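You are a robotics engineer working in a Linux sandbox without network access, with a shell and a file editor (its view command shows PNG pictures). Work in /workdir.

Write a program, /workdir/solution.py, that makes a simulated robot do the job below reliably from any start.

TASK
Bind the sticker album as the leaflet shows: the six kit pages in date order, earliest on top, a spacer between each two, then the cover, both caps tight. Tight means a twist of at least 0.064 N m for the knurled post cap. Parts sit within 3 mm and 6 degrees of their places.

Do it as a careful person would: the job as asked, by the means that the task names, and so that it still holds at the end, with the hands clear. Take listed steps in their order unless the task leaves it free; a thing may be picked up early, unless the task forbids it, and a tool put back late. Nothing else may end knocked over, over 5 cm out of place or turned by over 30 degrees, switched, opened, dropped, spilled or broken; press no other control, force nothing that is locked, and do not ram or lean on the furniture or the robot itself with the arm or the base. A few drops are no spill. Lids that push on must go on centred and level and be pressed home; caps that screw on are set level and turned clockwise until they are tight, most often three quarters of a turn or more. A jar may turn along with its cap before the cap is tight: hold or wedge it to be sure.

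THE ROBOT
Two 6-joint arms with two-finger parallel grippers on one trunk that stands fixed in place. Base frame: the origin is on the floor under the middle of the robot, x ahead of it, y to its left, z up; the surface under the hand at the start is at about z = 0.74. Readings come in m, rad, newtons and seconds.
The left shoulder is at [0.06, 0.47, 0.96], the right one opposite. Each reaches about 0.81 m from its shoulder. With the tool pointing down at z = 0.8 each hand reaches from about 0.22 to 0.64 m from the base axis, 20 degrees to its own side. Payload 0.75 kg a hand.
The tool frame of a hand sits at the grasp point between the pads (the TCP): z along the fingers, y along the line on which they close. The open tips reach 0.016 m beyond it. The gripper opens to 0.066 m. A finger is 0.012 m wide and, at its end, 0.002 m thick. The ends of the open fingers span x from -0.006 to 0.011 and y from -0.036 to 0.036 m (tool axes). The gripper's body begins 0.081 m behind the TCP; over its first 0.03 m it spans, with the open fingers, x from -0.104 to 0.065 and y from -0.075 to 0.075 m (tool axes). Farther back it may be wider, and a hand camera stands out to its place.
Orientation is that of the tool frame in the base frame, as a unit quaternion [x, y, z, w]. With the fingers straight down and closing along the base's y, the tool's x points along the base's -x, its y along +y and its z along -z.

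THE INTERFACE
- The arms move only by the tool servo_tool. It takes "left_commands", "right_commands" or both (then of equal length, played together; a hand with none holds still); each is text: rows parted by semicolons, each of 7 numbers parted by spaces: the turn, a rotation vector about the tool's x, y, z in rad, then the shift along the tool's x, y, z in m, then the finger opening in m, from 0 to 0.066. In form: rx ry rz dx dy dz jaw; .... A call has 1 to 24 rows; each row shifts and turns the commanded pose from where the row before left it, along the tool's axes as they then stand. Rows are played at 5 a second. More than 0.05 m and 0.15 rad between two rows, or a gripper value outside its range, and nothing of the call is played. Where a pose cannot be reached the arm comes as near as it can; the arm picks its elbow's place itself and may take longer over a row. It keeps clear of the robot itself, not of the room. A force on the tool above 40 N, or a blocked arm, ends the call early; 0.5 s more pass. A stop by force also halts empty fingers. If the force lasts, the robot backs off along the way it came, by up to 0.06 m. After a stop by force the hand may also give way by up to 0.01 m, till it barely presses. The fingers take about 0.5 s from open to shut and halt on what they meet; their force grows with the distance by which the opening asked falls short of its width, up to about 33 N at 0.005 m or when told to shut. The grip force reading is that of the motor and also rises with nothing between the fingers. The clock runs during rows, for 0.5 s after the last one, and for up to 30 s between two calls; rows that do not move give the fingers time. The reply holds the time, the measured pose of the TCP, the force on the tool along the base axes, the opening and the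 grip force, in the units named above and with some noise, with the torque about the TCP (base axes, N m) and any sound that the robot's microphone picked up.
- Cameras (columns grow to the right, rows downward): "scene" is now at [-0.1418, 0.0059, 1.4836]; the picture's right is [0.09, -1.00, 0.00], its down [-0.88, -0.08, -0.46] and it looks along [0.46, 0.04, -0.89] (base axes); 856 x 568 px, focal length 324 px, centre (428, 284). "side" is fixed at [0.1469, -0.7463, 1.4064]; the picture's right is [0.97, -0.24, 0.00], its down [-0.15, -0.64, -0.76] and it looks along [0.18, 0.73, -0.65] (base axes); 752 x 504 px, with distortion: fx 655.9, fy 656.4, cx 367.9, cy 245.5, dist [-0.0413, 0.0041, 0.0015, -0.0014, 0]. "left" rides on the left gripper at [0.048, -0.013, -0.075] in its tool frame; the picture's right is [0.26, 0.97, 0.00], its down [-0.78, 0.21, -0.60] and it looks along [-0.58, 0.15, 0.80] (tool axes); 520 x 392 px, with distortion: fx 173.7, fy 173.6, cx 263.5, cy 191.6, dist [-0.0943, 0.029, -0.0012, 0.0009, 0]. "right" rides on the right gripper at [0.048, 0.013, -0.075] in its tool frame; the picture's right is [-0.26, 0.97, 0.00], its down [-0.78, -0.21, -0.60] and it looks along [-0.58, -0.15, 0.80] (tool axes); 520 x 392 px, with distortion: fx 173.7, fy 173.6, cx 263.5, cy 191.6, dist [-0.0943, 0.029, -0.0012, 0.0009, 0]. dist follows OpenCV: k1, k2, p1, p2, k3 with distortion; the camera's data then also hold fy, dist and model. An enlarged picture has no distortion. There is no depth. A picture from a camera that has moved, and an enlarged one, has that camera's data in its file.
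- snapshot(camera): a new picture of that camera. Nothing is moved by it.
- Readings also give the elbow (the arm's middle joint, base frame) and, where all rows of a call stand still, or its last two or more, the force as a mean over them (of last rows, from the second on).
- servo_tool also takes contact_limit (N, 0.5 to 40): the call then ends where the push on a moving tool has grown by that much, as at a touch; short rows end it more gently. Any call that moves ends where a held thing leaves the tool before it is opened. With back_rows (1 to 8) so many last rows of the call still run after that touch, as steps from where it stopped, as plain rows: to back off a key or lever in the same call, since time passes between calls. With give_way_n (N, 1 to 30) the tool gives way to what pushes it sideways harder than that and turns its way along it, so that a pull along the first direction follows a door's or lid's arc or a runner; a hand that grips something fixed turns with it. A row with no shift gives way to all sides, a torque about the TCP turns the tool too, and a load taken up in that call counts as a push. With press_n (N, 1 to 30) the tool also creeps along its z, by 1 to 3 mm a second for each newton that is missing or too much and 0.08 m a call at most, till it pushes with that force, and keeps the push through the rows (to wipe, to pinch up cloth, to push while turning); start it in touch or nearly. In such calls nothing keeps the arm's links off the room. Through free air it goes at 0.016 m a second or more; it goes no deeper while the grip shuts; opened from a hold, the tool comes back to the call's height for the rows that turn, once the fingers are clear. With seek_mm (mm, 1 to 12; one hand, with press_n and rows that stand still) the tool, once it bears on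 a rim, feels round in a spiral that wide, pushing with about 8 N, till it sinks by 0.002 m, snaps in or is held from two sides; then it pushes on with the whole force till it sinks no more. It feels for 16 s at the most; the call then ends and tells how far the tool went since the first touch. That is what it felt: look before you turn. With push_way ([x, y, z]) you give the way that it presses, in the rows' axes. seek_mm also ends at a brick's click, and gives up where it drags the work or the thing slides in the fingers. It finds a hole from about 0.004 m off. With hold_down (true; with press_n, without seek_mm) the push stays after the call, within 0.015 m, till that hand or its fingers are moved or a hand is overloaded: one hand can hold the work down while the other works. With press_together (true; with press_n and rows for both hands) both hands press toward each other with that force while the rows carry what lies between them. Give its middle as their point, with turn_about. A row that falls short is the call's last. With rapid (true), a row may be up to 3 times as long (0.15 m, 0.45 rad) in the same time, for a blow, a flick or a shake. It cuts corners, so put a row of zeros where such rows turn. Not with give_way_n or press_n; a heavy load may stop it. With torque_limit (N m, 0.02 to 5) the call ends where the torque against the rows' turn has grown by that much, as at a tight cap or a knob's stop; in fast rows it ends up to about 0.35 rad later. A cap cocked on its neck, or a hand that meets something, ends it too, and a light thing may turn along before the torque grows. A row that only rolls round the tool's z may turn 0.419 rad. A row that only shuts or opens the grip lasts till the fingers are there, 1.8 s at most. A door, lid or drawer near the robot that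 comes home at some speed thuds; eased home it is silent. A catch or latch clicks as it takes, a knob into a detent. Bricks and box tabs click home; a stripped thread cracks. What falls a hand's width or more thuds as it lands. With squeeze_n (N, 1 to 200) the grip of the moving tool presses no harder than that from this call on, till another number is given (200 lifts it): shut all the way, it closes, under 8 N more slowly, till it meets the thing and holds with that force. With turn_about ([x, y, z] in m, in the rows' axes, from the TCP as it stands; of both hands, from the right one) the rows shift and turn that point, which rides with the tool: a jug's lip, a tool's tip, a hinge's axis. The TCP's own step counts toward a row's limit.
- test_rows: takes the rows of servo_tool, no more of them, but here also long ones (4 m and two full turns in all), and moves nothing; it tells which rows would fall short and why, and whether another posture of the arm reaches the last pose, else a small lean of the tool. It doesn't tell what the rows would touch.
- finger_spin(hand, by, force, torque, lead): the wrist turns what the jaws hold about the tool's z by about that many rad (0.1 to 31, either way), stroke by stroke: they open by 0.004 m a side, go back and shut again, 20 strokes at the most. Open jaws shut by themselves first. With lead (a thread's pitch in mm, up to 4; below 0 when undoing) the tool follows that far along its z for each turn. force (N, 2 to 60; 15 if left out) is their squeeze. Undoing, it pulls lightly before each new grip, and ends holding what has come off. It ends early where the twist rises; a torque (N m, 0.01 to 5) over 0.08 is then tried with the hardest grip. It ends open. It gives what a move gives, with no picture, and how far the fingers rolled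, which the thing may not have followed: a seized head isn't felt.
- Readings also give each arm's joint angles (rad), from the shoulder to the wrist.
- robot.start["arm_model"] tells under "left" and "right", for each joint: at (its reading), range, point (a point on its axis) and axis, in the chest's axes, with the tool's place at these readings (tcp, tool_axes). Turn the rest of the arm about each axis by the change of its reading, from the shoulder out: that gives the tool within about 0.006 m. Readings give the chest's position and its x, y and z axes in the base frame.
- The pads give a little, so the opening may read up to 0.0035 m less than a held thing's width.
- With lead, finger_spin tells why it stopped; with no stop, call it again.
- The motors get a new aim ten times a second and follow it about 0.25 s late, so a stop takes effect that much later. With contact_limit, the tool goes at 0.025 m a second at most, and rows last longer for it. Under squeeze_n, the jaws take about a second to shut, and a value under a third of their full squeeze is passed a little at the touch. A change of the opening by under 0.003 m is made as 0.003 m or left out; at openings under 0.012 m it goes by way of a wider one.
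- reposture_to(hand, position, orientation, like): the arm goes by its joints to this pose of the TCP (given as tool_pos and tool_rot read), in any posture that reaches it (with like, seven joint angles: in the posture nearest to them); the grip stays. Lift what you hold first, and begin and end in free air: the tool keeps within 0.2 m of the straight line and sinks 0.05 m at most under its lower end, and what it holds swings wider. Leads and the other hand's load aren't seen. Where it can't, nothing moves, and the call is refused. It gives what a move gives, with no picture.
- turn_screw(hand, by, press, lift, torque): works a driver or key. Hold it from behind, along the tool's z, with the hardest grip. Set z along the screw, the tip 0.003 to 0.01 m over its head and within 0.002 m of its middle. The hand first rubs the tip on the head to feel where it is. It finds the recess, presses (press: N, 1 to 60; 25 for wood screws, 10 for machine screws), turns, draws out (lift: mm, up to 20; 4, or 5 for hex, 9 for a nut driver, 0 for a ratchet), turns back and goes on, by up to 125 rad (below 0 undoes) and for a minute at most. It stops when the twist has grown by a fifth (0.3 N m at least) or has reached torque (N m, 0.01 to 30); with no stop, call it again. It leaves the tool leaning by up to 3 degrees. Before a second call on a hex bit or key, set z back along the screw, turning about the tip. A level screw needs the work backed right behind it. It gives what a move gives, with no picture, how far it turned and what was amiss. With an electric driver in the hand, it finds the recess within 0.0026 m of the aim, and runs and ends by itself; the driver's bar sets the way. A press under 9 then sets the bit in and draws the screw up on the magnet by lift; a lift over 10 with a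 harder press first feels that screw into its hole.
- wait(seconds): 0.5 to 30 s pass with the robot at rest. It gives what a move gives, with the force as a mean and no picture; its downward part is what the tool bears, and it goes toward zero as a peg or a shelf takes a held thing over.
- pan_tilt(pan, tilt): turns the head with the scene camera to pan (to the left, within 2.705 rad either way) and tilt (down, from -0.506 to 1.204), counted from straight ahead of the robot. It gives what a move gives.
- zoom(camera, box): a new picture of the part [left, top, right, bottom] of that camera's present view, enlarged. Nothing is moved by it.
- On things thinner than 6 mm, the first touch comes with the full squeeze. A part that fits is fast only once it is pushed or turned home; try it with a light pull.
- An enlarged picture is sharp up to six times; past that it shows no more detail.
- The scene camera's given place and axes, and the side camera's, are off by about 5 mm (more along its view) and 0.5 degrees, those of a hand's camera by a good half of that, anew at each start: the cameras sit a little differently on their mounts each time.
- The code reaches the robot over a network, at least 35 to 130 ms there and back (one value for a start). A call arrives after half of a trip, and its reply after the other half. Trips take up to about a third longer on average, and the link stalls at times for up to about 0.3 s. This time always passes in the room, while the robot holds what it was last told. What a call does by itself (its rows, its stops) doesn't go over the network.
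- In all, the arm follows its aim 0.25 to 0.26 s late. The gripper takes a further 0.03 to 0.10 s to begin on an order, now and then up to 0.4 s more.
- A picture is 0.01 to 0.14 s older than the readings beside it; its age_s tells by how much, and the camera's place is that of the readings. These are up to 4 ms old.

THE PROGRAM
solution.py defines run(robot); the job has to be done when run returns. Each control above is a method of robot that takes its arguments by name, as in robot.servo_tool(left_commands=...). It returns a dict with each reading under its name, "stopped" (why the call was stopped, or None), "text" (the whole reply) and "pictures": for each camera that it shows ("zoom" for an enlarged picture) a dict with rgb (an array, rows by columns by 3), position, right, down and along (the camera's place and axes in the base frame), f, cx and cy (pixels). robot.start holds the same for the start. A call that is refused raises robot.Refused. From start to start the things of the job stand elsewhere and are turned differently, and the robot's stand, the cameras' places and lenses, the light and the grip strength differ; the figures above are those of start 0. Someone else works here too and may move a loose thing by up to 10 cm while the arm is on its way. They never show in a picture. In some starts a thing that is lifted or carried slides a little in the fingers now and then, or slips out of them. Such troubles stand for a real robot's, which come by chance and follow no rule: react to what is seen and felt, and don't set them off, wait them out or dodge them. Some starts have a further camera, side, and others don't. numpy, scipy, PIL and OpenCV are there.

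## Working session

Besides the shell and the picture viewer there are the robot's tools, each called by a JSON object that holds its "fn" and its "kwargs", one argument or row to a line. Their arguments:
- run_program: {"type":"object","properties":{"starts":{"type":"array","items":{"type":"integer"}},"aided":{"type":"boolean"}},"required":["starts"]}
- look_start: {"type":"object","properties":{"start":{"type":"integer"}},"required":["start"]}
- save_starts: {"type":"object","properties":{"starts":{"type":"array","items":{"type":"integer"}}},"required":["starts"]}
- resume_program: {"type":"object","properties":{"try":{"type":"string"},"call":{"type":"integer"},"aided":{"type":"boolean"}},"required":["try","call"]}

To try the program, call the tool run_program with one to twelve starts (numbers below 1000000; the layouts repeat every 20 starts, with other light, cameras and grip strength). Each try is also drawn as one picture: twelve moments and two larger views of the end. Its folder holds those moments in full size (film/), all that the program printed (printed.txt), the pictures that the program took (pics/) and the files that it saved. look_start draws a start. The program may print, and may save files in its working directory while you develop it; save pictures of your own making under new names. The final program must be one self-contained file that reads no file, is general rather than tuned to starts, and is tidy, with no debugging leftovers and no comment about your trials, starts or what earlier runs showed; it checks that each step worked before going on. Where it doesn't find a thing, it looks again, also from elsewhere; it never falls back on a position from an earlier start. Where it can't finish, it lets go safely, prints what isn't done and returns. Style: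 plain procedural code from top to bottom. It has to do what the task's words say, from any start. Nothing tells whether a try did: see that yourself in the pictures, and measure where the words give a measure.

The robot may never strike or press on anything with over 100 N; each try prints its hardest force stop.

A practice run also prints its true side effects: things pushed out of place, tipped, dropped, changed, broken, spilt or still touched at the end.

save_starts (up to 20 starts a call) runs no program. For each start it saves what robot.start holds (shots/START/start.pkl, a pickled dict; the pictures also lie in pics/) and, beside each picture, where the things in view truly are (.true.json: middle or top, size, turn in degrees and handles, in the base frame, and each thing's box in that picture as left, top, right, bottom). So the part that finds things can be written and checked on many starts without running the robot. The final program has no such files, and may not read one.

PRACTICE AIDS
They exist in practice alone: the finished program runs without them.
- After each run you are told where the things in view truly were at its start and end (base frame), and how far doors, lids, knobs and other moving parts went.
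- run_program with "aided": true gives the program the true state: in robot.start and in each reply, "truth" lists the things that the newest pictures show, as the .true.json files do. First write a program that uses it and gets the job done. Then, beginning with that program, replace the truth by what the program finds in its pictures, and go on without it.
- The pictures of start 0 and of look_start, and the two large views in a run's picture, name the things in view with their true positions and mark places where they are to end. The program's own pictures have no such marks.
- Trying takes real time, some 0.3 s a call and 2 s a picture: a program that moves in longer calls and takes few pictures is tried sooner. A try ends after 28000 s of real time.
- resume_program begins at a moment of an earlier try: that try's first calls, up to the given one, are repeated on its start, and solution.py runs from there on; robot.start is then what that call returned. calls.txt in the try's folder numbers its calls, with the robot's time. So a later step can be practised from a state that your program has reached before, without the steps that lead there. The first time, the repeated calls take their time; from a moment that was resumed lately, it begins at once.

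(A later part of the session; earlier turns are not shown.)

```bash
cd /workdir && sed -n 1,420p solution.py
```

```text
"""Bind the sticker album: pages and spacers onto the posts, then the cover, then both caps.

Poses are 4 x 4 matrices in the base frame, lengths are in metres. The frame of a flat part
lies on its underside, midway between its two holes, with x toward the hinge end. The fingers
close along a part's y; a "crosswise" spacer has that frame turned by a quarter.
"""
import cv2
import numpy as np
from scipy.linalg import block_diag
from scipy.ndimage import gaussian_filter1d
from scipy.optimize import linear_sum_assignment, nnls
from scipy.spatial.transform import Rotation

MM = 0.001
DEG = np.pi / 180

# The kit: each page's date (month, day), colour and the place of its index tab.
PAGES = {
    "red": ((8, 29), (190, 55, 52), 23.3 * MM),
    "blue": ((9, 5), (50, 92, 185), 14.0 * MM),
    "brown": ((9, 26), (115, 75, 45), 4.6 * MM),
    "orange": ((10, 17), (230, 128, 42), -4.6 * MM),
    "purple": ((10, 24), (122, 72, 165), -14.0 * MM),
    "green": ((12, 5), (72, 150, 70), -23.3 * MM),
}
WHITE, BLACK, MAT, WOOD, YELLOW = (230, 226, 220), (60, 58, 60), (68, 86, 114), (195, 165, 115), (235, 190, 50)
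PANELS = [(-41.0, -16.8, -23.9, 23.9), (-76.2, -46.7, -22.2, 22.2),
          (-110.15, -80.7, -22.2, 22.2), (-144.25, -114.9, -22.2, 22.2)]
COVER_LABEL = (-50.1, -23.85, -23.05, 23.05)
FLOWERS = [(-70.5, 14.5, 9.0, 4.0), (-87.5, -12.5, 13.0, 6.5), (-122.5, 8.0, 19.5, 9.5)]
STOPS = [(-161, -137, 29.5, 35.9), (-161, -137, -35.9, -29.5), (-21, 3, 29.5, 35.9), (-21, 3, -35.9, -29.5),
         (-177.3, -169.6, -20, 20), (11.4, 18.4, -20, 20)]
MAT_Z = 0.749                    # top of the board
MAT_HALF = (0.160, 0.360)
JIG_ON_MAT = (0.129, -0.044)     # where the stops put the middle between the posts
LEAFLET_X = 0.190                # the leaflet's foot, from the middle of the mat
HOLE_Y = 19 * MM
POST_TOP = 40 * MM               # above the board
RISER = 8 * MM
RISER_BLOCKS = {"page": (-34, -129), "cover": (-34, -129), "spacer": (0,)}      # mm along the part that lies on them
CAP_RADIUS, CAP_HEIGHT = 8 * MM, 13.5 * MM


# ---------------------------------------------------------------- poses

def rot(vector):
    return Rotation.from_rotvec(vector).as_matrix()


def rotvec(matrix):
    return Rotation.from_matrix(matrix[:3, :3]).as_rotvec()


def pose(position=(0, 0, 0), turn=(0, 0, 0)):
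    T = np.eye(4)
    T[:3, :3] = rot(turn) if np.ndim(turn) == 1 else turn
    T[:3, 3] = position
    return T


def flat(x, y, z, yaw=0.0):
    return pose((x, y, z), (0, 0, yaw))


def inv(T):
    return pose(-T[:3, :3].T @ T[:3, 3], T[:3, :3].T)


def apply(T, points):
    return np.asarray(points, float) @ T[:3, :3].T + T[:3, 3]


def yaw_of(T):
    return np.arctan2(T[1, 0], T[0, 0])


def tilt_of(T):
    return np.arccos(np.clip(T[2, 2], -1, 1))


def gap(A, B):
    """Shift and turn, along the base axes, that take pose B to pose A."""
    return np.r_[A[:3, 3] - B[:3, 3], rotvec(A[:3, :3] @ B[:3, :3].T)]


def nudged(T, step):
    return pose(T[:3, 3] + step[:3], rot(step[3:]) @ T[:3, :3])


def wrap(angle):
    return (angle + np.pi) % (2 * np.pi) - np.pi


class Unfinished(Exception):
    """The job can't be carried on."""


class Setback(Exception):
    """A step went wrong and has to be tried again."""



# ---------------------------------------------------------------- what the parts look like
# An edge is a row of: middle (3), half its length (3), the way across it (3), its sort.
# Brightness falls along the way across a white or wooden edge; a grid line is a bright ridge.

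WHITE_EDGE, WOOD_EDGE, GRID_LINE, ANY_EDGE = range(4)


def box_edges(box, z, sort, corner=0.0, piece=11.0):
    x0, x1, y0, y1 = box
    rows = []
    for axis, low, high, sides in ((0, x0, x1, (y0, y1)), (1, y0, y1, (x0, x1))):
        ends = np.linspace(low + corner, high - corner, max(1, round((high - low) / piece)) + 1)
        for a, b in zip(ends, ends[1:]):
            for side, way in zip(sides, (-1, 1)):
                row = np.zeros(10)
                row[[axis, 1 - axis, 2, 3 + axis]] = np.array([(a + b) / 2, side, z, 0.45 * (b - a)]) * MM
                row[7 - axis], row[9] = way, sort
                rows.append(row)
    return np.array(rows)


def ring_edges(y, z, radius, sort, angles):
    return np.array([np.r_[np.array([radius * c, y + radius * s, z, -0.7 * s, 0.7 * c, 0]) * MM, -c, -s, 0, sort]
                     for c, s in zip(np.cos(np.radians(angles)), np.sin(np.radians(angles)))])


def hole_edges(z, sort, angles=range(0, 360, 45)):
    return np.vstack([ring_edges(y / MM, z, 2.97, sort, angles) for y in (-HOLE_Y, HOLE_Y)])


def shaded_spacer_edges(turn):
    """A spacer turned by so many degrees, in the hand's shadow, seen from -x: top, near lower edge, the holes' far lower rims."""
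    T, box = flat(0, 0, 0, turn * DEG), (-10, 10, -28, 28)
    lower = moved_edges(T, box_edges(box, 0, ANY_EDGE, 0.5, 8.0))
    rest = [box_edges(box, 3, ANY_EDGE, 0.5, 8.0), hole_edges(3, ANY_EDGE, range(0, 360, 30)),
            hole_edges(0, ANY_EDGE, np.array([-25, 0, 25]) - turn)]
    return np.vstack([moved_edges(T, np.vstack(rest)), lower[lower[:, 6] < -0.5]])


def cap_edges():
    """A cap seen from its -x side: the upper rim and the near part of the lower rim."""
    return np.vstack([ring_edges(0, 12, 7.95, ANY_EDGE, range(0, 360, 15)), ring_edges(0, 0, 7.95, ANY_EDGE, range(120, 241, 10))])


def grid_edges():
    along_y = [[x, y, 0, 0, 0.0075, 0, 1, 0, 0, GRID_LINE]
               for x in np.linspace(-0.14, 0.14, 15) for y in np.linspace(-0.33, 0.33, 34)]
    along_x = [[x, y, 0, 0.0075, 0, 0, 0, 1, 0, GRID_LINE]
               for x in np.linspace(-0.13, 0.13, 14) for y in np.linspace(-0.34, 0.34, 35)]
    return np.array(along_y + along_x)


def moved_edges(T, edges):
    R = T[:3, :3].T
    return np.hstack([apply(T, edges[:, :3]), edges[:, 3:6] @ R, edges[:, 6:9] @ R, edges[:, 9:]])


EDGES = {
    "page": np.vstack([box_edges(panel, 4, WHITE_EDGE, 2.0) for panel in PANELS]),
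    "cover": box_edges(COVER_LABEL, 3, WHITE_EDGE, 3.0, 5.0),
    "spacer": np.vstack([box_edges((-10, 10, -28, 28), 3, WHITE_EDGE, 0.5, 6.0), hole_edges(3, WHITE_EDGE)]),
    "shaded spacer": shaded_spacer_edges(0),
    "crosswise": shaded_spacer_edges(90),
    "cap": cap_edges(),
    "board": np.vstack([grid_edges()] + [moved_edges(flat(*JIG_ON_MAT, 0), box_edges(stop, 2.5, WOOD_EDGE, 0.5, 12.0))
                                         for stop in STOPS]),
}
OUTLINE = {"page": (-167, 11, -28, 28, 4), "cover": (-155, 11, -29, 29, 3), "spacer": (-10, 10, -28, 28, 3),
           "crosswise": (-28, 28, -10, 10, 3), "back": (-169, 11, -29, 29, 3), "cap": (-8, 8, -8, 8, 14),
           "post": (-3, 3, -3, 3, 40), "block": (-6.5, 6.5, -18, 18, 8),
           "leaf": (-154, 11, -28, 28, 4), "tab": (-167, -153, -4.5, 4.5, 2)}


def kind_of(name):
    return "page" if name in PAGES else name.split()[0]


def inside(box, x, y, margin=0.0):
    return (x > box[0] - margin) & (x < box[1] + margin) & (y > box[2] - margin) & (y < box[3] + margin)


def paint(name, x, y):
    """Colour of a part's top at places x, y (mm, its own frame); NaN where the part isn't."""
    kind = kind_of(name)
    colour = np.full(x.shape + (3,), np.nan, np.float32)
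    if kind == "page":
        colour[inside(OUTLINE["leaf"], x, y) | inside(OUTLINE["tab"], x, y - PAGES[name][2] / MM)] = PAGES[name][1]
        for panel in PANELS:
            colour[inside(panel, x, y)] = WHITE
    elif kind == "cover":
        colour[inside(OUTLINE[kind], x, y)] = BLACK
        colour[inside(COVER_LABEL, x, y)] = WHITE
        for cx, cy, outer, inner in FLOWERS:
            radius = np.hypot(x - cx, y - cy)
            colour[(radius < outer) & (radius > inner)] = YELLOW
    elif kind == "spacer":
        colour[inside(OUTLINE[kind], x, y)] = WHITE
        colour[np.hypot(x, abs(y) - HOLE_Y / MM) < 3] = BLACK
    elif kind == "back":
        colour[inside(OUTLINE[kind], x, y)] = BLACK
        for stop in STOPS:
            colour[inside(stop, x, y)] = WOOD
    return colour


# ---------------------------------------------------------------- pictures

def view_of(picture):
    axes = np.array([picture["right"], picture["down"], picture["along"]], float).T
    u, _, vt = np.linalg.svd(axes)
    return {"rgb": picture["rgb"].astype(np.float32), "read": pose(picture["position"], u @ vt),
            "f": np.array([picture["f"], picture.get("fy", picture["f"])]),
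            "c": np.array([picture["cx"], picture["cy"]]) - 0.5, "dist": picture.get("dist")}


def project(view, points):
    """Pixels of points given in the camera's frame; far outside the picture if behind it."""
    depth = np.maximum(points[..., 2], 1e-4)
    x, y = np.clip(points[..., 0] / depth, -9, 9), np.clip(points[..., 1] / depth, -9, 9)
    if view["dist"] is not None:
        k1, k2, p1, p2, k3 = view["dist"]
        r = x * x + y * y
        g = 1 + r * (k1 + r * (k2 + r * k3))
        x, y = x * g + 2 * p1 * x * y + p2 * (r + 2 * x * x), y * g + p1 * (r + 2 * y * y) + 2 * p2 * x * y
    return np.stack([x, y], -1) * view["f"] + view["c"]


def in_picture(view, pixels, margin=1):
    height, width = view["rgb"].shape[:2]
    return inside((margin, width - 1 - margin, margin, height - 1 - margin), pixels[..., 0], pixels[..., 1])


def sample(image, pixels):
    table = np.clip(pixels, -1e4, 1e4).astype(np.float32).reshape(len(pixels), -1, 2)
    values = cv2.remap(image, table, None, cv2.INTER_LINEAR)
    return values.reshape(pixels.shape[:-1] + image.shape[2:])


def hidden(points, eye, blockers):
    """Which points the eye can't see because the top of one of the (kind, pose) blockers is in the way."""
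    result = np.zeros(len(points), bool)
    for kind, T in blockers:
        local, origin = apply(inv(T), points) / MM, apply(inv(T), eye) / MM
        for z in (0, OUTLINE[kind][4]):
            share = (z - origin[2]) / np.minimum(local[:, 2] - origin[2], -1e-6)
            hit = origin + (local - origin) * share[:, None]
            result |= (local[:, 2] < OUTLINE[kind][4] - 1) & (share > 0) & inside(OUTLINE[kind], hit[:, 0], hit[:, 1], 2.0)
    return result


def measure_edges(view, edges, reach):
    """Look for each edge (camera frame) within reach of where it is expected.

    Gives which edges were in view, which were found, their pixels, their normals and a sigma.
    """
    middle, half, across, sort = edges[:, :3], edges[:, 3:6], edges[:, 6:9], edges[:, 9]
    centre = project(view, middle)
    along = (project(view, middle + half) - project(view, middle - half)) / 2
    normal = along[:, ::-1] * [1, -1] / np.maximum(np.linalg.norm(along, axis=1), 1e-9)[:, None]
    scale = ((project(view, middle + across * MM) - centre) * normal).sum(1)
    normal, scale = normal * np.sign(scale)[:, None], abs(scale)
    grid = sort == GRID_LINE
    span = np.maximum(reach / MM * scale, 2.0)
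    step = np.maximum(np.maximum(span / 13, 0.5), grid * 0.25 * scale)
    shown = in_picture(view, centre + along, 3) & in_picture(view, centre - along, 3) & (scale > np.where(grid, 0.45, 0.2))
    found, pixels = shown.copy(), centre.copy()
    if shown.any():
        ticks = np.arange(-20, 21)
        offsets = step[shown, None] * ticks
        patch = sample(view["rgb"], centre[shown, None, None] + normal[shown, None, None] * offsets[..., None, None]
                       + along[shown, None, None] * np.linspace(-1, 1, 12)[:, None])
        level = np.choose(sort[shown, None, None].astype(int), [patch.min(3), patch[..., 0], patch.mean(3), 0]).mean(2) + 8
        change = np.linalg.norm(gaussian_filter1d(patch.mean(2), 1.4, axis=1, order=1, mode="nearest"), axis=2)
        fall = -gaussian_filter1d((level / 255) ** 1.8, 1.4, axis=1, order=1, mode="nearest")
        ridge = gaussian_filter1d(np.log(level), 1.2, axis=1) - gaussian_filter1d(np.log(level), 3.5, axis=1)
        matlike = ((patch[..., 2] > patch[..., 0] + 6) & (patch[..., 2] < 2.6 * patch[..., 0] + 10)).mean(2) > 0.9
        ridge[cv2.erode(matlike.astype(np.uint8), np.ones((1, 13))) == 0] = -1
        response = np.choose(sort[shown, None].astype(int), [fall, fall, ridge, change])
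        peak = np.where(abs(offsets) <= span[shown, None], response, -1e9).argmax(1).clip(5, 35)
        rows = np.arange(len(peak))
        a, b, c = (response[rows, peak + k] for k in (-1, 0, 1))
        pixels[shown] += normal[shown] * (step[shown] * (peak - 20 + 0.5 * (a - c) / np.minimum(a - 2 * b + c, -1e-9)))[:, None]
        before, after = level[rows, peak - 4], level[rows, peak + 4]
        falls = (before > 1.25 * after) & (before - after > 18)
        stands_out = (b > 0.004) & (np.minimum(a, c) > -1) & (abs(np.log(before / after)) < 0.12)
        clear = np.choose(sort[shown].astype(int), [falls, falls, stands_out, b > 2.0])
        found[shown] = clear & (b >= a) & (b >= c)
        shown[shown] = found[shown] | np.where(grid[shown], matlike[:, 14:27].all(1), (level.max(1) > 45) | (sort[shown] == ANY_EDGE))
    sigma = np.where(grid, np.hypot(0.35, 0.35 * scale), np.hypot(0.2, 0.1 * scale))
    return shown, found, pixels, normal, sigma, scale


def fit_edges(views, edges, T, spread, reaches, prior=None):
    """Refine T, the pose of a set of edges in the camera's frame.

    The pose is varied along its own axes, about its own origin; spread is the sigma of the prior
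    pose in these six, or their covariance. Gives the pose, its covariance, and which edges were in view and which fitted.
    """
    prior = T if prior is None else prior
    stiffness = np.linalg.inv(spread) if np.ndim(spread) == 2 else np.diag(1 / np.asarray(spread) ** 2)
    for reach in reaches:
        seen = [measure_edges(view, moved_edges(T, edges), reach) for view in views]
        for narrowing in (1.0, 0.6, 0.35, 0.2, 0.2):
            H, g = stiffness.copy(), np.zeros(6)
            off = inv(T) @ prior
            g += stiffness @ np.r_[off[:3, 3], rotvec(off)]
            fitted = np.zeros(len(edges), bool)
            for view, (_, found, pixels, normal, sigma, scale) in zip(views, seen):
                points = edges[found, :3]
                base = project(view, apply(T, points))
                miss = ((pixels[found] - base) * normal[found]).sum(1)
                shifts = [np.broadcast_to(e, points.shape) for e in np.eye(3)] + [np.cross(e, points) for e in np.eye(3)]
                J = np.stack([((project(view, apply(T, points + 1e-5 * s)) - base) * normal[found]).sum(1) / 1e-5
                              for s in shifts], 1)
                width = np.maximum(2 * sigma[found], narrowing * 0.5 * reach / MM * scale[found])
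                weight = 1 / (1 + (miss / width) ** 2) ** 2 / sigma[found] ** 2
                H += J.T @ (J * weight[:, None])
                g += J.T @ (weight * miss)
                fitted[np.flatnonzero(found)[abs(miss) < 2.5 * sigma[found]]] = True
            step = np.linalg.solve(H, g)
            T = T @ pose(step[:3], step[3:])
    return T, np.linalg.inv(H), np.any([s[0] for s in seen], 0), fitted


def colour_features(rgb):
    """Whiteness, red against green and yellow against blue."""
    r, g, b = np.moveaxis(rgb, -1, 0)
    return np.stack([rgb.min(-1), r - g, (r + g) / 2 - b], -1)


def search_colours(view, points, colours, T, spread, rounds=14):
    """Rough pose of coloured points in the camera's frame, by a random search that narrows round T."""
    image = cv2.GaussianBlur(view["rgb"], (0, 0), 1.5)
    image = np.dstack([colour_features(image), image.max(2)]).astype(np.float32)
    dark = 0.22 * np.percentile(image[..., 3], 90)
    wanted = colour_features(colours)
    chance = np.random.default_rng(0)
    mean, cover = np.zeros(6), np.diag(np.asarray(spread) ** 2)
    for number in range(rounds):
        steps = chance.multivariate_normal(mean, cover, 900 if number == 0 else 250)
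        moved = points @ np.swapaxes(rot(steps[:, 3:]), 1, 2) + steps[:, None, :3]
        pixels = project(view, apply(T, moved))
        values = sample(image, pixels)
        weight = (in_picture(view, pixels) & (values[..., 3] > dark))[..., None].astype(np.float32)
        count = weight.sum(1, keepdims=True) + 1e-6
        a = (values[..., :3] - (values[..., :3] * weight).sum(1, keepdims=True) / count) * weight
        b = (wanted - (wanted * weight).sum(1, keepdims=True) / count) * weight
        score = (a * b).sum((1, 2)) / np.sqrt((a * a).sum((1, 2)) * (b * b).sum((1, 2)) + 1e-6)
        score -= 0.003 * ((steps / spread) ** 2).sum(1)
        best = steps[np.argsort(-score)[:30]]
        mean, cover = best.mean(0), 1.5 * np.cov(best.T) + 0.1 * cover
    return T @ pose(mean[:3], mean[3:]), score.max()


# ---------------------------------------------------------------- the arms
# An arm is steered by its "tips" frame: the tool's axes, at the middle between the fingertips.

JOINTS = [0, 1, 3, 4, 5, 6]
OPEN = 0.066
DOWN = np.diag([-1.0, 1.0, -1.0])
DEAD_BAND = np.array([2.5, 19.0, 8.0, 4.5, 4.5, 4.5]) * 1e-3      # half of each joint's friction lag, rad
SAG = np.array([0.0, 19.0, 8.0, 0.0, 0.0, 0.0]) * 1e-3            # the joint's mean offset from its aim
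STIFFNESS = np.array([250.0, 250.0, 250.0, 28.0, 28.0, 28.0])     # N m per rad
WRIST_REACH = 0.597
LOCAL_ERROR = np.array([0.5 * MM] * 3 + [0.12 * DEG] * 3)


def make_arm(start, name):
    model = start["arm_model"][name]
    chest = np.array(start["chest position"])
    axes = np.array(model["axis"])[JOINTS]
    arm = {"name": name, "at": np.array(model["at"])[JOINTS], "range": np.array(model["range"])[JOINTS],
           "axes": axes / np.linalg.norm(axes, axis=1)[:, None], "points": np.array(model["point"])[JOINTS] + chest,
           "home": pose(chest + model["tcp"], Rotation.from_matrix(np.transpose(model["tool_axes"])).as_matrix()),
           "way": np.zeros(6), "lag": np.array([SAG + DEAD_BAND, SAG - DEAD_BAND]), "jaw": OPEN, "held": None, "tips": pose((0.003, 0, 0.016)),
           "known": False, "parked": False}
    note_readings(arm, start)
    arm["aim"] = arm["read"]
    # Errors of the readings: joint offsets, camera mount, stand, and a rest that changes from place to place.
    arm["error"] = np.zeros(24)
    arm["doubt"] = np.diag(np.r_[[0.01] * 3, 0.03, 0.02, 0.08, [0.003] * 3, [0.008] * 3,
                                 [0.012] * 3, [0.008] * 3, LOCAL_ERROR] ** 2)
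    arm["last_look"] = arm["read"]
    return arm


def forward(arm, q):
    """Tool pose and Jacobian at joint angles q."""
    T, axes, points = np.eye(4), [], []
    for axis, point, turn in zip(arm["axes"], arm["points"], rot(arm["axes"] * (q - arm["at"])[:, None])):
        axes.append(T[:3, :3] @ axis)
        points.append(apply(T, point))
        T = T @ pose(point - turn @ point, turn)
    T = T @ arm["home"]
    return T, np.vstack([np.cross(axes, T[:3, 3] - np.array(points)).T, np.transpose(axes)])


def joints_for(arm, T, q):
    for _ in range(30):
        now, J = forward(arm, q)
        miss = gap(T, now)
        if abs(miss).max() < 2e-6:
            break
        step = np.linalg.solve(J.T @ J + 1e-7 * np.eye(6), J.T @ miss)
        q = q + step * min(1.0, 0.3 / abs(step).max())
        q[2] = max(q[2], 0.1)
    return q


def note_readings(arm, reply):
    name = arm["name"]
    arm["read"] = pose(reply[name + "_tool_pos"], Rotation.from_quat(reply[name + "_tool_rot"]).as_matrix())
    arm["q"] = joints_for(arm, arm["read"], np.array(reply[name + "_joint angles"])[JOINTS])
    arm["width"] = reply[name + "_gripper_width"]
    arm["force"] = np.array(reply[name + "_contact_force"])
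    arm["torque"] = np.array(reply[name + "_torque"])
```

```bash
cd /workdir && sed -n 420,860p solution.py
```

```text
def error_map(arm, q):
    """How the errors of the readings shift and turn the tool at joint angles q."""
    T, J = forward(arm, q)
    stand = np.eye(6)
    stand[:3, 3:] = np.cross(np.eye(3), T[:3, 3] - (0.45, 0.0, MAT_Z)).T
    return np.hstack([J, np.kron(np.eye(2), T[:3, :3]), stand, np.eye(6)])


def true_tool(arm):
    return nudged(arm["read"], error_map(arm, arm["q"]) @ arm["error"])


def tips_of(arm):
    return true_tool(arm) @ arm["tips"]


def camera_of(arm):
    return true_tool(arm) @ arm["mount"]


def joints_at(arm, tips, q):
    """The joint readings at which the fingertips truly have this pose."""
    tool = tips @ inv(arm["tips"])
    for _ in range(2):
        q = joints_for(arm, nudged(tool, -error_map(arm, q) @ arm["error"]), q)
    return q


def learn_error(arm, tool, doubt):
    """Kalman update from a true tool pose that was seen with this covariance."""
    keep = np.ones(24)
    keep[18:] = np.exp(-np.linalg.norm(gap(arm["read"], arm["last_look"]) * [1, 1, 1, 0.2, 0.2, 0.2]) / 0.1 - 0.1)
    x = arm["error"] * keep
    P = arm["doubt"] * np.outer(keep, keep) + np.diag((1 - keep ** 2) * np.r_[np.zeros(18), LOCAL_ERROR] ** 2)
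    A = error_map(arm, arm["q"])
    gain = P @ A.T @ np.linalg.inv(A @ P @ A.T + doubt)
    arm["error"] = x + gain @ (gap(tool, arm["read"]) - A @ x)
    arm["doubt"] = P - gain @ A @ P
    arm["last_look"], arm["known"] = arm["read"], True


def note_move(job, arm, aim, reply):
    """Take in the reply to a move. Gives the reason if the robot stopped early."""
    for each in job["arms"]:
        note_readings(each, reply)
    arm["aim"], arm["parked"] = aim, False
    if reply["stopped"]:
        print(arm["name"], "arm stopped:", reply["stopped"])
        arm["aim"], arm["way"] = arm["read"], np.zeros(6)
    return reply["stopped"]


def send(job, arm, aims, **options):
    """Play commanded tool poses as rows. Gives the reason if the robot stopped early."""
    for first in range(0, len(aims), 24):
        batch = [arm["aim"], *aims[first:first + 24]]
        steps = [inv(a) @ b for a, b in zip(batch, batch[1:])]
        rows = "; ".join(" ".join("%.7f" % v for v in [*rotvec(step), *step[:3, 3], arm["jaw"]]) for step in steps)
        stop = note_move(job, arm, batch[-1], job["robot"].servo_tool(**{arm["name"] + "_commands": rows}, **options))
        if stop:
            return stop
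    return None


def joint_aim(arm, q, before, push=(0, 0, 0)):
    """The aim that takes the joints from before to q: it leads by their friction lag and by what gives the tool this push (N)."""
    arm["way"] = np.clip(arm["way"] + (q - before) / 0.003, -1, 1)
    lag = (arm["lag"] * (1 + np.outer([-1, 1], arm["way"])) / 2).sum(0)
    return q - lag + push @ forward(arm, q)[1][:3] / STIFFNESS


def follow(job, arm, path, push=(0, 0, 0), trim=(0, 0), grip_first=False):
    """Move through joint angles, with the aim shifted sideways by trim."""
    straightest = min(0.25, arm["q"][2] - 0.05)
    if any(q[2] < straightest or (q < arm["range"][:, 0]).any() or (q > arm["range"][:, 1] + 0.02).any() for q in path):
        raise Setback("the %s arm does not reach there" % arm["name"])
    aims, last = [arm["aim"]] * grip_first, arm["aim"]
    for before, q in zip([arm["q"], *path], path):
        aim = flat(*trim, 0) @ forward(arm, joint_aim(arm, q, before, push))[0]
        whole = gap(aim, last)
        count = int(max(np.linalg.norm(whole[:3]) / 0.048, np.linalg.norm(whole[3:]) / 0.145)) + 1
        aims += [nudged(last, whole * (k + 1) / count) for k in range(count)]
        last = aim
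    return send(job, arm, aims)


def step_to(job, arm, q):
    """Make a short move straight in the joints, which ends more exactly than rows do."""
    aim = joint_aim(arm, q, arm["q"])
    T = forward(arm, aim)[0]
    try:
        reply = job["robot"].reposture_to(hand=arm["name"], position=T[:3, 3].tolist(), like=np.insert(aim, 2, 0).tolist(),
                                          orientation=Rotation.from_matrix(T[:3, :3]).as_quat().tolist())
    except job["robot"].Refused:
        return send(job, arm, [nudged(arm["aim"], gap(T, arm["aim"]) * share) for share in (0.33, 0.66, 1)])
    return note_move(job, arm, T, reply) or note_move(job, arm, T, job["robot"].wait(seconds=0.5))


def line(arm, waypoints, step):
    """Joint angles along straight lines from where the fingertips are through these poses."""
    path, here, q = [], tips_of(arm), arm["q"]
    for there in waypoints:
        whole = gap(there, here)
        count = int(max(np.linalg.norm(whole[:3]) / step, np.linalg.norm(whole[3:]) / 0.11)) + 1
        for k in range(count):
            q = joints_at(arm, nudged(here, whole * (k + 1) / count), q)
            path.append(q)
        here = there
    return path


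def move(job, arm, *waypoints, step=0.03):
    return follow(job, arm, line(arm, waypoints, step))


def raised(T, height):
    return nudged(T, np.array([0, 0, height, 0, 0, 0]))


def at_height(T, z):
    return raised(T, z - T[2, 3])


def settle(job, arm, tips, trust=0.8):
    """Come down to a pose with every joint sliding, which ends far more exactly than a small step does.

    In backing off for this the shoulder goes first, so that the hand doesn't dip.
    """
    q = joints_at(arm, tips, arm["q"])
    sinking = q - joints_at(arm, raised(tips, 0.010), q)
    way = np.where(abs(sinking) > 0.002, np.sign(sinking), [1, 1, -1, 1, -1, 1])
    back = sinking + way * [0.010, 0.012, 0.014, 0.020, 0.020, 0.020]
    climb = forward(arm, q)[1][2]
    back[1] -= max(0.011 + climb @ back, 0.0) / climb[1]
    lifted = arm["q"].copy()
    lifted[1] = min(lifted[1], q[1] - back[1])
    stop = follow(job, arm, [lifted, q - back, q - back]) or step_to(job, arm, q)
    if not stop:
        arm["lag"] = arm["lag"] + trust * np.clip(arm["q"] - q, -0.03, 0.03)
    return stop


def set_jaw(job, arm, opening, **options):
    arm["jaw"] = opening
    return send(job, arm, [arm["aim"]] * 2, **options)


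def leaning(yaw, pitch):
    """Tool axes with the fingers closing across the heading yaw and the wrist leaning back from it."""
    return rot([0, 0, yaw]) @ rot([0, -pitch, 0]) @ DOWN


def park(job, arm):
    if not arm["parked"]:
        here = tips_of(arm)
        side = np.sign(arm["points"][0, 1])
        move(job, arm, at_height(here, max(here[2, 3], MAT_Z + 0.11)), pose((0.27, 0.5 * side, 0.97), DOWN), step=0.04)
        arm["parked"] = True


# ---------------------------------------------------------------- looking

SURVEY_BOX = (-0.21, 0.23, -0.46, 0.46)      # what is searched, from the middle of the mat


def snapshot(job, camera):
    return view_of(job["robot"].snapshot(camera=camera)["pictures"][camera])


def zoom(job, camera, points):
    """An enlarged picture of these points, given in the camera's frame."""
    wide = job["wide"][camera]
    height, width = wide["rgb"].shape[:2]
    pixels = np.clip(project(wide, np.asarray(points)), 0, (width - 1, height - 1))
    half = np.maximum(np.ptp(pixels, axis=0) / 2, (width / 14, height / 14))
    middle = np.clip((pixels.min(0) + pixels.max(0)) / 2, half, (width, height) - half)
    box = [int(v) for v in (*(middle - half), *(middle + half))]
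    return view_of(job["robot"].zoom(camera=camera, box=box)["pictures"]["zoom"])


def corners(box, z=0.0):
    return np.array([[x, y, z] for x in box[:2] for y in box[2:4]])


def top_view(views, camera, frame, box, size):
    """The pictures redrawn as if seen from above, on the plane of frame; rows run along y, columns along x."""
    x, y = np.meshgrid(np.arange(box[0], box[1], size), np.arange(box[2], box[3], size))
    points = apply(inv(camera) @ frame, np.dstack([x, y, 0 * x]))
    total, count = np.zeros(x.shape + (3,), np.float32), np.zeros(x.shape + (1,), np.float32)
    for view in views:
        pixels = project(view, points)
        blur = 0.35 * np.linalg.norm(np.diff(pixels, axis=1)[len(x) // 2, x.shape[1] // 2]) + 0.1
        shown = in_picture(view, pixels)[..., None]
        total += sample(cv2.GaussianBlur(view["rgb"], (0, 0), blur), pixels) * shown
        count += shown
    return total / np.maximum(count, 1)


def board_pictures(job, name, camera):
    x0, x1, y0, y1 = SURVEY_BOX
    return [zoom(job, name, apply(inv(camera) @ job["board"], corners(half))) for half in ((x0, x1, y0, 0.01), (x0, x1, -0.01, y1))]


def fit_board(job, views, camera, spread):
    """The board's pose in the camera's frame, or None. Its grid repeats, so the fit is begun from several places."""
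    guess = inv(camera) @ job["board"]
    shifts = [np.zeros(3)] + [way * size * axis for size, axis in zip(spread, np.eye(3)) if size > MM for way in (-0.7, 0.7)]
    fits = [fit_edges(views, EDGES["board"], guess @ pose(shift), spread, (0.007, 0.004, 0.002, 0.0015), guess) for shift in shifts]
    T, _, _, fitted = max(fits, key=lambda fit: fit[3].sum())
    return T if fitted.sum() > 150 and fitted[EDGES["board"][:, 9] == WOOD_EDGE].mean() > 0.3 else None


def find_board(job):
    """Find the blue mat with the scene camera, and that camera's true pose over it. The mat's length tells its distance."""
    robot = job["robot"]
    for pan, tilt in ((0.0, 0.92), (0.25, 0.8), (-0.25, 1.05)):
        robot.pan_tilt(pan=pan, tilt=tilt)
        view = job["wide"]["scene"] = snapshot(job, "scene")
        box, size = (0.15, 0.95, -0.7, 0.7), 0.002
        red, _, blue = np.moveaxis(top_view([view], view["read"], flat(0, 0, MAT_Z), box, size), 2, 0)
        mask = cv2.morphologyEx(((blue > 1.2 * red + 4) & (blue > 35)).astype(np.uint8), cv2.MORPH_OPEN, np.ones((3, 3)))
        outlines = cv2.findContours(mask, cv2.RETR_EXTERNAL, cv2.CHAIN_APPROX_SIMPLE)[0]
        if not outlines:
            continue
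        rim = cv2.boxPoints(cv2.minAreaRect(max(outlines, key=cv2.contourArea))) * size + (box[0], box[2])
        short, long = sorted((rim[1] - rim[0], rim[2] - rim[1]), key=np.linalg.norm)
        scale, eye = np.clip(2 * MAT_HALF[1] / (np.linalg.norm(long) + 2 * size), 0.96, 1.04), view["read"][:3, 3]
        middle = flat(*(eye + scale * (np.r_[rim.mean(0), MAT_Z] - eye)), np.arctan(short[1] / short[0]))
        job["board"] = middle @ flat(scale * np.linalg.norm(short) / 2 + 1.5 * size - MAT_HALF[0], 0, 0)
        views = board_pictures(job, "scene", view["read"])
        T = fit_board(job, views, view["read"], [0.01] * 3 + [0.7 * DEG] * 3)
        if T is not None:
            seen = view["read"] @ T
            job["board"] = flat(seen[0, 3], seen[1, 3], MAT_Z, yaw_of(seen))
            job["scene"] = job["board"] @ inv(T)
            job["back"] = job["board"] @ flat(*JIG_ON_MAT, 0)
            job["marks"] = [moved_edges(job["board"], EDGES["board"])]
            return views
    raise Unfinished("the board was not found")


def matches(image, name, size, count):
    """The best places (score, x, y, yaw) of a part's pattern in a top view of SURVEY_BOX."""
    kind = kind_of(name)
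    x0, x1, _, y1, _ = OUTLINE[kind]
    middle = (x0 + x1) / 2
    radius = int(np.hypot((x1 - x0) / 2 + 6, y1 + 6) * MM / size) + 1
    u, v = np.meshgrid(*[np.arange(-radius, radius + 1) * size / MM] * 2)
    channels = slice(0, 3 if kind == "cover" else 1)
    features = colour_features(image)[..., channels]
    energy = (features ** 2).sum(2)
    best, best_yaw = np.full(image.shape[:2], -1.0), np.zeros(image.shape[:2])
    for yaw in np.arange(0, 180 if kind == "spacer" else 360, 4) * DEG:
        x, y = middle + u * np.cos(yaw) + v * np.sin(yaw), v * np.cos(yaw) - u * np.sin(yaw)
        mask = inside(OUTLINE[kind], x, y, 5 if kind == "spacer" else 0).astype(np.float32)
        colour = paint(name, x, y)
        pattern = colour_features(np.where(np.isnan(colour), np.float32(MAT), colour))[..., channels]
        pattern = (pattern - pattern[mask > 0].mean(0)) * mask[..., None]
        product, spread = 0, cv2.filter2D(energy, -1, mask)
        for k in range(pattern.shape[2]):
            product = product + cv2.filter2D(features[..., k], -1, pattern[..., k])
            spread -= cv2.filter2D(features[..., k], -1, mask) ** 2 / mask.sum()
        score = product / np.sqrt((pattern ** 2).sum() * (np.maximum(spread, 0) + 200 * mask.sum()))
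        best_yaw[score > best] = yaw
        best = np.maximum(best, score)
    places = []
    for _ in range(count):
        row, column = np.unravel_index(best.argmax(), best.shape)
        yaw = wrap(best_yaw[row, column])
        centre = flat(SURVEY_BOX[0] + column * size, SURVEY_BOX[2] + row * size, 0, yaw)
        places.append((best[row, column], centre @ flat(-middle * MM, 0, 0)))
        cv2.circle(best, (int(column), int(row)), int(0.014 / size), -1, -1)
    return places


def fit_flat_part(views, camera, kind, T, spread, reaches=(0.004, 0.002, 0.001)):
    """Refine a part's pose T. Gives the pose, which of its edges fitted, and their share of those in view."""
    centre = flat(EDGES[kind][:, 0].mean(), 0, 0)
    seen, _, shown, fitted = fit_edges(views, moved_edges(inv(centre), EDGES[kind]), inv(camera) @ T @ centre, spread, reaches)
    return camera @ seen @ inv(centre), fitted, fitted.sum() / max(shown.sum(), 1)


def frame_colour(views, camera, T):
    """A page's colour between its white panels, as a share of their white."""
    border = [[x, y, 4] for x in (-14.5, -43.8, -78.4, -112.5, -149) for y in range(-20, 21, 5)]
    white = [[x, y, 4] for x in (-49, -74, -83, -108, -117, -142) for y in range(-16, 17, 4)]
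    found = []
    for points in (border, white):
        pixels = [project(view, apply(inv(camera) @ T, np.array(points) * MM)) for view in views]
        found.append(np.median(np.vstack([sample(view["rgb"], p[:, None])[in_picture(view, p), 0]
                                          for view, p in zip(views, pixels)]), axis=0))
    return found[0] / found[1]


def hue_and_value(share):
    return np.r_[(share - share.mean()) / np.linalg.norm(share - share.mean()), share.max()]


def over_posts(job, camera, T):
    """A pose seen from afar, slid along the line of sight to the posts' line, in the back cover's frame."""
    ray = inv(job["back"])[:3, :3] @ (T[:3, 3] - camera[:3, 3])
    local = inv(job["back"]) @ T
    return nudged(local, np.r_[-ray * local[0, 3] / ray[0], 0, 0, 0])


def turned_round(kind, T):
    """The pose in which a part looks much the same the other way round: for a page, turned about its middle sheet."""
    return T @ flat(sum(PANELS[2][:2]) * MM * (kind == "page"), 0, 0, np.pi)


def on_posts(job, camera, kind, T):
    """Whether a part is on the posts. One that hangs there at a slant may have been fitted the wrong way round."""
    return any(abs(local[1, 3]) < 0.004 and -0.002 < local[2, 3] < POST_TOP and abs(local[1, 0]) < 0.08
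               for local in (over_posts(job, camera, U) for U in (T, turned_round(kind, T))))


def centre_of(name, T):
    return apply(T, (sum(OUTLINE[kind_of(name)][:2]) / 2 * MM, 0, 0))


def covered(points, margin, things):
    """Which points lie over or under one of the things, each a (name, pose)."""
    result = np.zeros(points.shape[:-1], bool)
    for name, T in things:
        local = apply(inv(T), points) / MM
        result |= inside(OUTLINE[kind_of(name)], local[..., 0], local[..., 1], margin / MM)
    return result


def levelled(job, views, camera, name, T):
    """Put a part that lies level onto its riser or onto the mat: a far camera sees depth badly, a small part's worst."""
    middle = centre_of(name, T)
    slack, near = (2, 0.006) if name == "spacer" else (1, 0.012)
    at_riser = not job["risers"] or any(np.linalg.norm(centre_of(*riser)[:2] - middle[:2]) < near for riser in job["risers"])
    z = MAT_Z + RISER * at_riser
    if tilt_of(T) > 2 * DEG * slack or abs(middle[2] - z) > 0.0055 * slack:
        return T
    ray = middle - camera[:3, 3]
    guess = flat(*(T[:3, 3] + ray * (z - middle[2]) / ray[2])[:2], z, yaw_of(T))
    return fit_flat_part(views, camera, kind_of(name), guess, [0.004, 0.004, 1e-5, 1e-4, 1e-4, 0.05], (0.002, 0.001))[0]


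def propped(job):
    """Poses of a page that has come to lie on the posts' tips, with its tail on the album."""
    album = max([T[2, 3] - MAT_Z + 0.004 for T in job["bound"].values()], default=0.003)
    return [job["back"] @ pose((0, y, POST_TOP), (0, (POST_TOP - album) / (x - 0.16), 0)) @ flat(x, 0, 0)
            for x in np.arange(-0.006, 0.03, 0.007) for y in np.arange(-0.021, 0.022, 0.007)]


def find_flat_parts(job, views, camera):
    """Poses of the pages, the cover and the spacers that lie about, by kind."""
    size = 0.002
    image = top_view(views, camera, raised(job["board"], 0.010), SURVEY_BOX, size)
    found = {"page": [], "cover": [], "spacer": []}
    for name, count in (("red", 20), ("cover", 3), ("spacer", 12)):
        kind = kind_of(name)
        guesses = [(score, raised(job["board"] @ place, RISER - 0.001)) for score, place in matches(image, name, size, count)
                   if score > 0.45 and centre_of(name, place)[0] < LEAFLET_X - 0.015]
        if kind == "page":
            guesses += [(score, turned_round(kind, T)) for score, T in guesses] + [(0.45, T) for T in propped(job)]
        tries = []
        for score, guess in guesses:
            T, fitted, share = fit_flat_part(views, camera, kind, guess, [0.004, 0.004, 0.004, 0.02, 0.02, 0.05])
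            tries.append((fitted.mean() + 0.2 * score, T, fitted, share > 0.5 + 0.05 * (kind == "spacer")))
            for slant in (-20, 20, -40, 40) * bool(kind == "spacer" and share < 0.7):
                T, fitted, share = fit_flat_part(views, camera, kind, guess @ pose(turn=(0, slant * DEG, 0)), [0.004] * 3 + [0.15, 0.2, 0.08])
                tries.append((fitted.mean() + 0.2 * score - 0.1, T, fitted, share > (0.68 if score > 0.63 else 0.76)))
        for _, T, fitted, good in sorted(tries, key=lambda t: -t[0]):
            taken = covered(apply(T, EDGES[kind][:, :3]), 0.003, [(name, U) for U in found[kind]])
            if good and (fitted & ~taken).mean() > 0.35:
                found[kind].append(T)
    return {kind: [levelled(job, views, camera, kind, T) for T in poses if not on_posts(job, camera, kind, T)]
            for kind, poses in found.items()}


def find_caps(job, views, camera, others):
    """Rough places of the brass caps that stand about."""
    size, frame = 0.001, raised(job["board"], CAP_HEIGHT / 2)
    red, green, blue = np.moveaxis(top_view(views, camera, frame, SURVEY_BOX, size), 2, 0)
    x, y = np.meshgrid(np.arange(*SURVEY_BOX[:2], size), np.arange(*SURVEY_BOX[2:], size))
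    points = apply(frame, np.dstack([x, y, 0 * x]))
    behind = hidden(points.reshape(-1, 3), camera[:3, 3], [(kind_of(name), T) for name, T in job["bound"].items()])
    free = ~covered(points, 0.006, others) & ~behind.reshape(x.shape) & (x < LEAFLET_X)
    brass = (blue < 0.55 * green) & (green > 0.62 * red) & (green < red) & (red > 30) & free
    shape = cv2.getStructuringElement(cv2.MORPH_ELLIPSE, (21, 17)).astype(np.float32)
    ring = np.pad(shape, 6) / shape.sum() * 1.4 - 0.4 / shape.sum()
    score = cv2.filter2D(brass.astype(np.float32), -1, ring)
    caps = []
    while score.max() > 0.35 and len(caps) < 2:
        row, column = np.unravel_index(score.argmax(), score.shape)
        caps.append(job["board"] @ flat(x[row, column], y[row, column], 0))
        cv2.circle(score, (int(column), int(row)), 14, 0, -1)
    return caps


def cap_on_cover(job, views):
    """The place of a cap on the bound cover, or None. The flowers have its colour, so it is told by the change in the picture."""
    box, top = (-0.165, -0.012, -0.04, 0.04), raised(job["bound"]["cover"], OUTLINE["cover"][4] * MM)
    before, now = (top_view(each, job["scene"], raised(top, CAP_HEIGHT / 2), box, MM) for each in (job["bare cover"], views))
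    changed = np.linalg.norm(now - before * np.median(now / (before + 1)), axis=2) > 35
    score = cv2.GaussianBlur(changed.astype(np.float32), (0, 0), 6)
    row, column = np.unravel_index(score.argmax(), score.shape)
    place = top @ flat(box[0] + column * MM, box[2] + row * MM, 0)
    return place if score.max() > 0.35 and covered(place[:3, 3], 0, [("cover", top)]) else None


def find_parts(job, views, camera):
    """The poses of all loose parts in these pictures, by name; the pages are told apart by their colours."""
    loose = find_flat_parts(job, views, camera)
    parts = {"cover": T for T in loose["cover"][:1]}
    unbound = len(PAGES) - 1 - sum(kind_of(name) == "spacer" for name in job["bound"])
    parts.update({"spacer %d" % k: T for k, T in enumerate(loose["spacer"][:unbound])})
    names = [name for name in PAGES if name not in job["bound"]]
    if loose["page"] and names:
        cost = [[np.linalg.norm(hue_and_value(frame_colour(views, camera, T))
                                - hue_and_value(np.divide(PAGES[name][1], WHITE))) ** 2 for name in names] for T in loose["page"]]
        parts.update({names[n]: loose["page"][p] for p, n in zip(*linear_sum_assignment(cost)) if cost[p][n] < 0.4})
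    job["risers"] = job["risers"] or list(parts.items())
    caps = find_caps(job, views, camera, [("back", job["back"]), *parts.items()])
    parts.update({"cap %d" % k: T for k, T in enumerate(caps)})
    return parts


def survey(job):
    """Find all loose parts anew with the scene camera."""
    for arm in job["arms"]:
        park(job, arm)
    views = board_pictures(job, "scene", job["scene"])
    T = fit_board(job, views, job["scene"], [0.003, 0.003, 1e-5, 1e-5, 1e-5, 0.5 * DEG])
    if T is not None:
        job["scene"] = job["board"] @ inv(T)
    job["parts"] = find_parts(job, views, job["scene"])
    dropped = cap_on_cover(job, views) if "cover" in job["bound"] else None
    if dropped is not None:
        job["parts"]["cap dropped"] = dropped


# ---------------------------------------------------------------- the hand cameras

def finger_edges(width):
```

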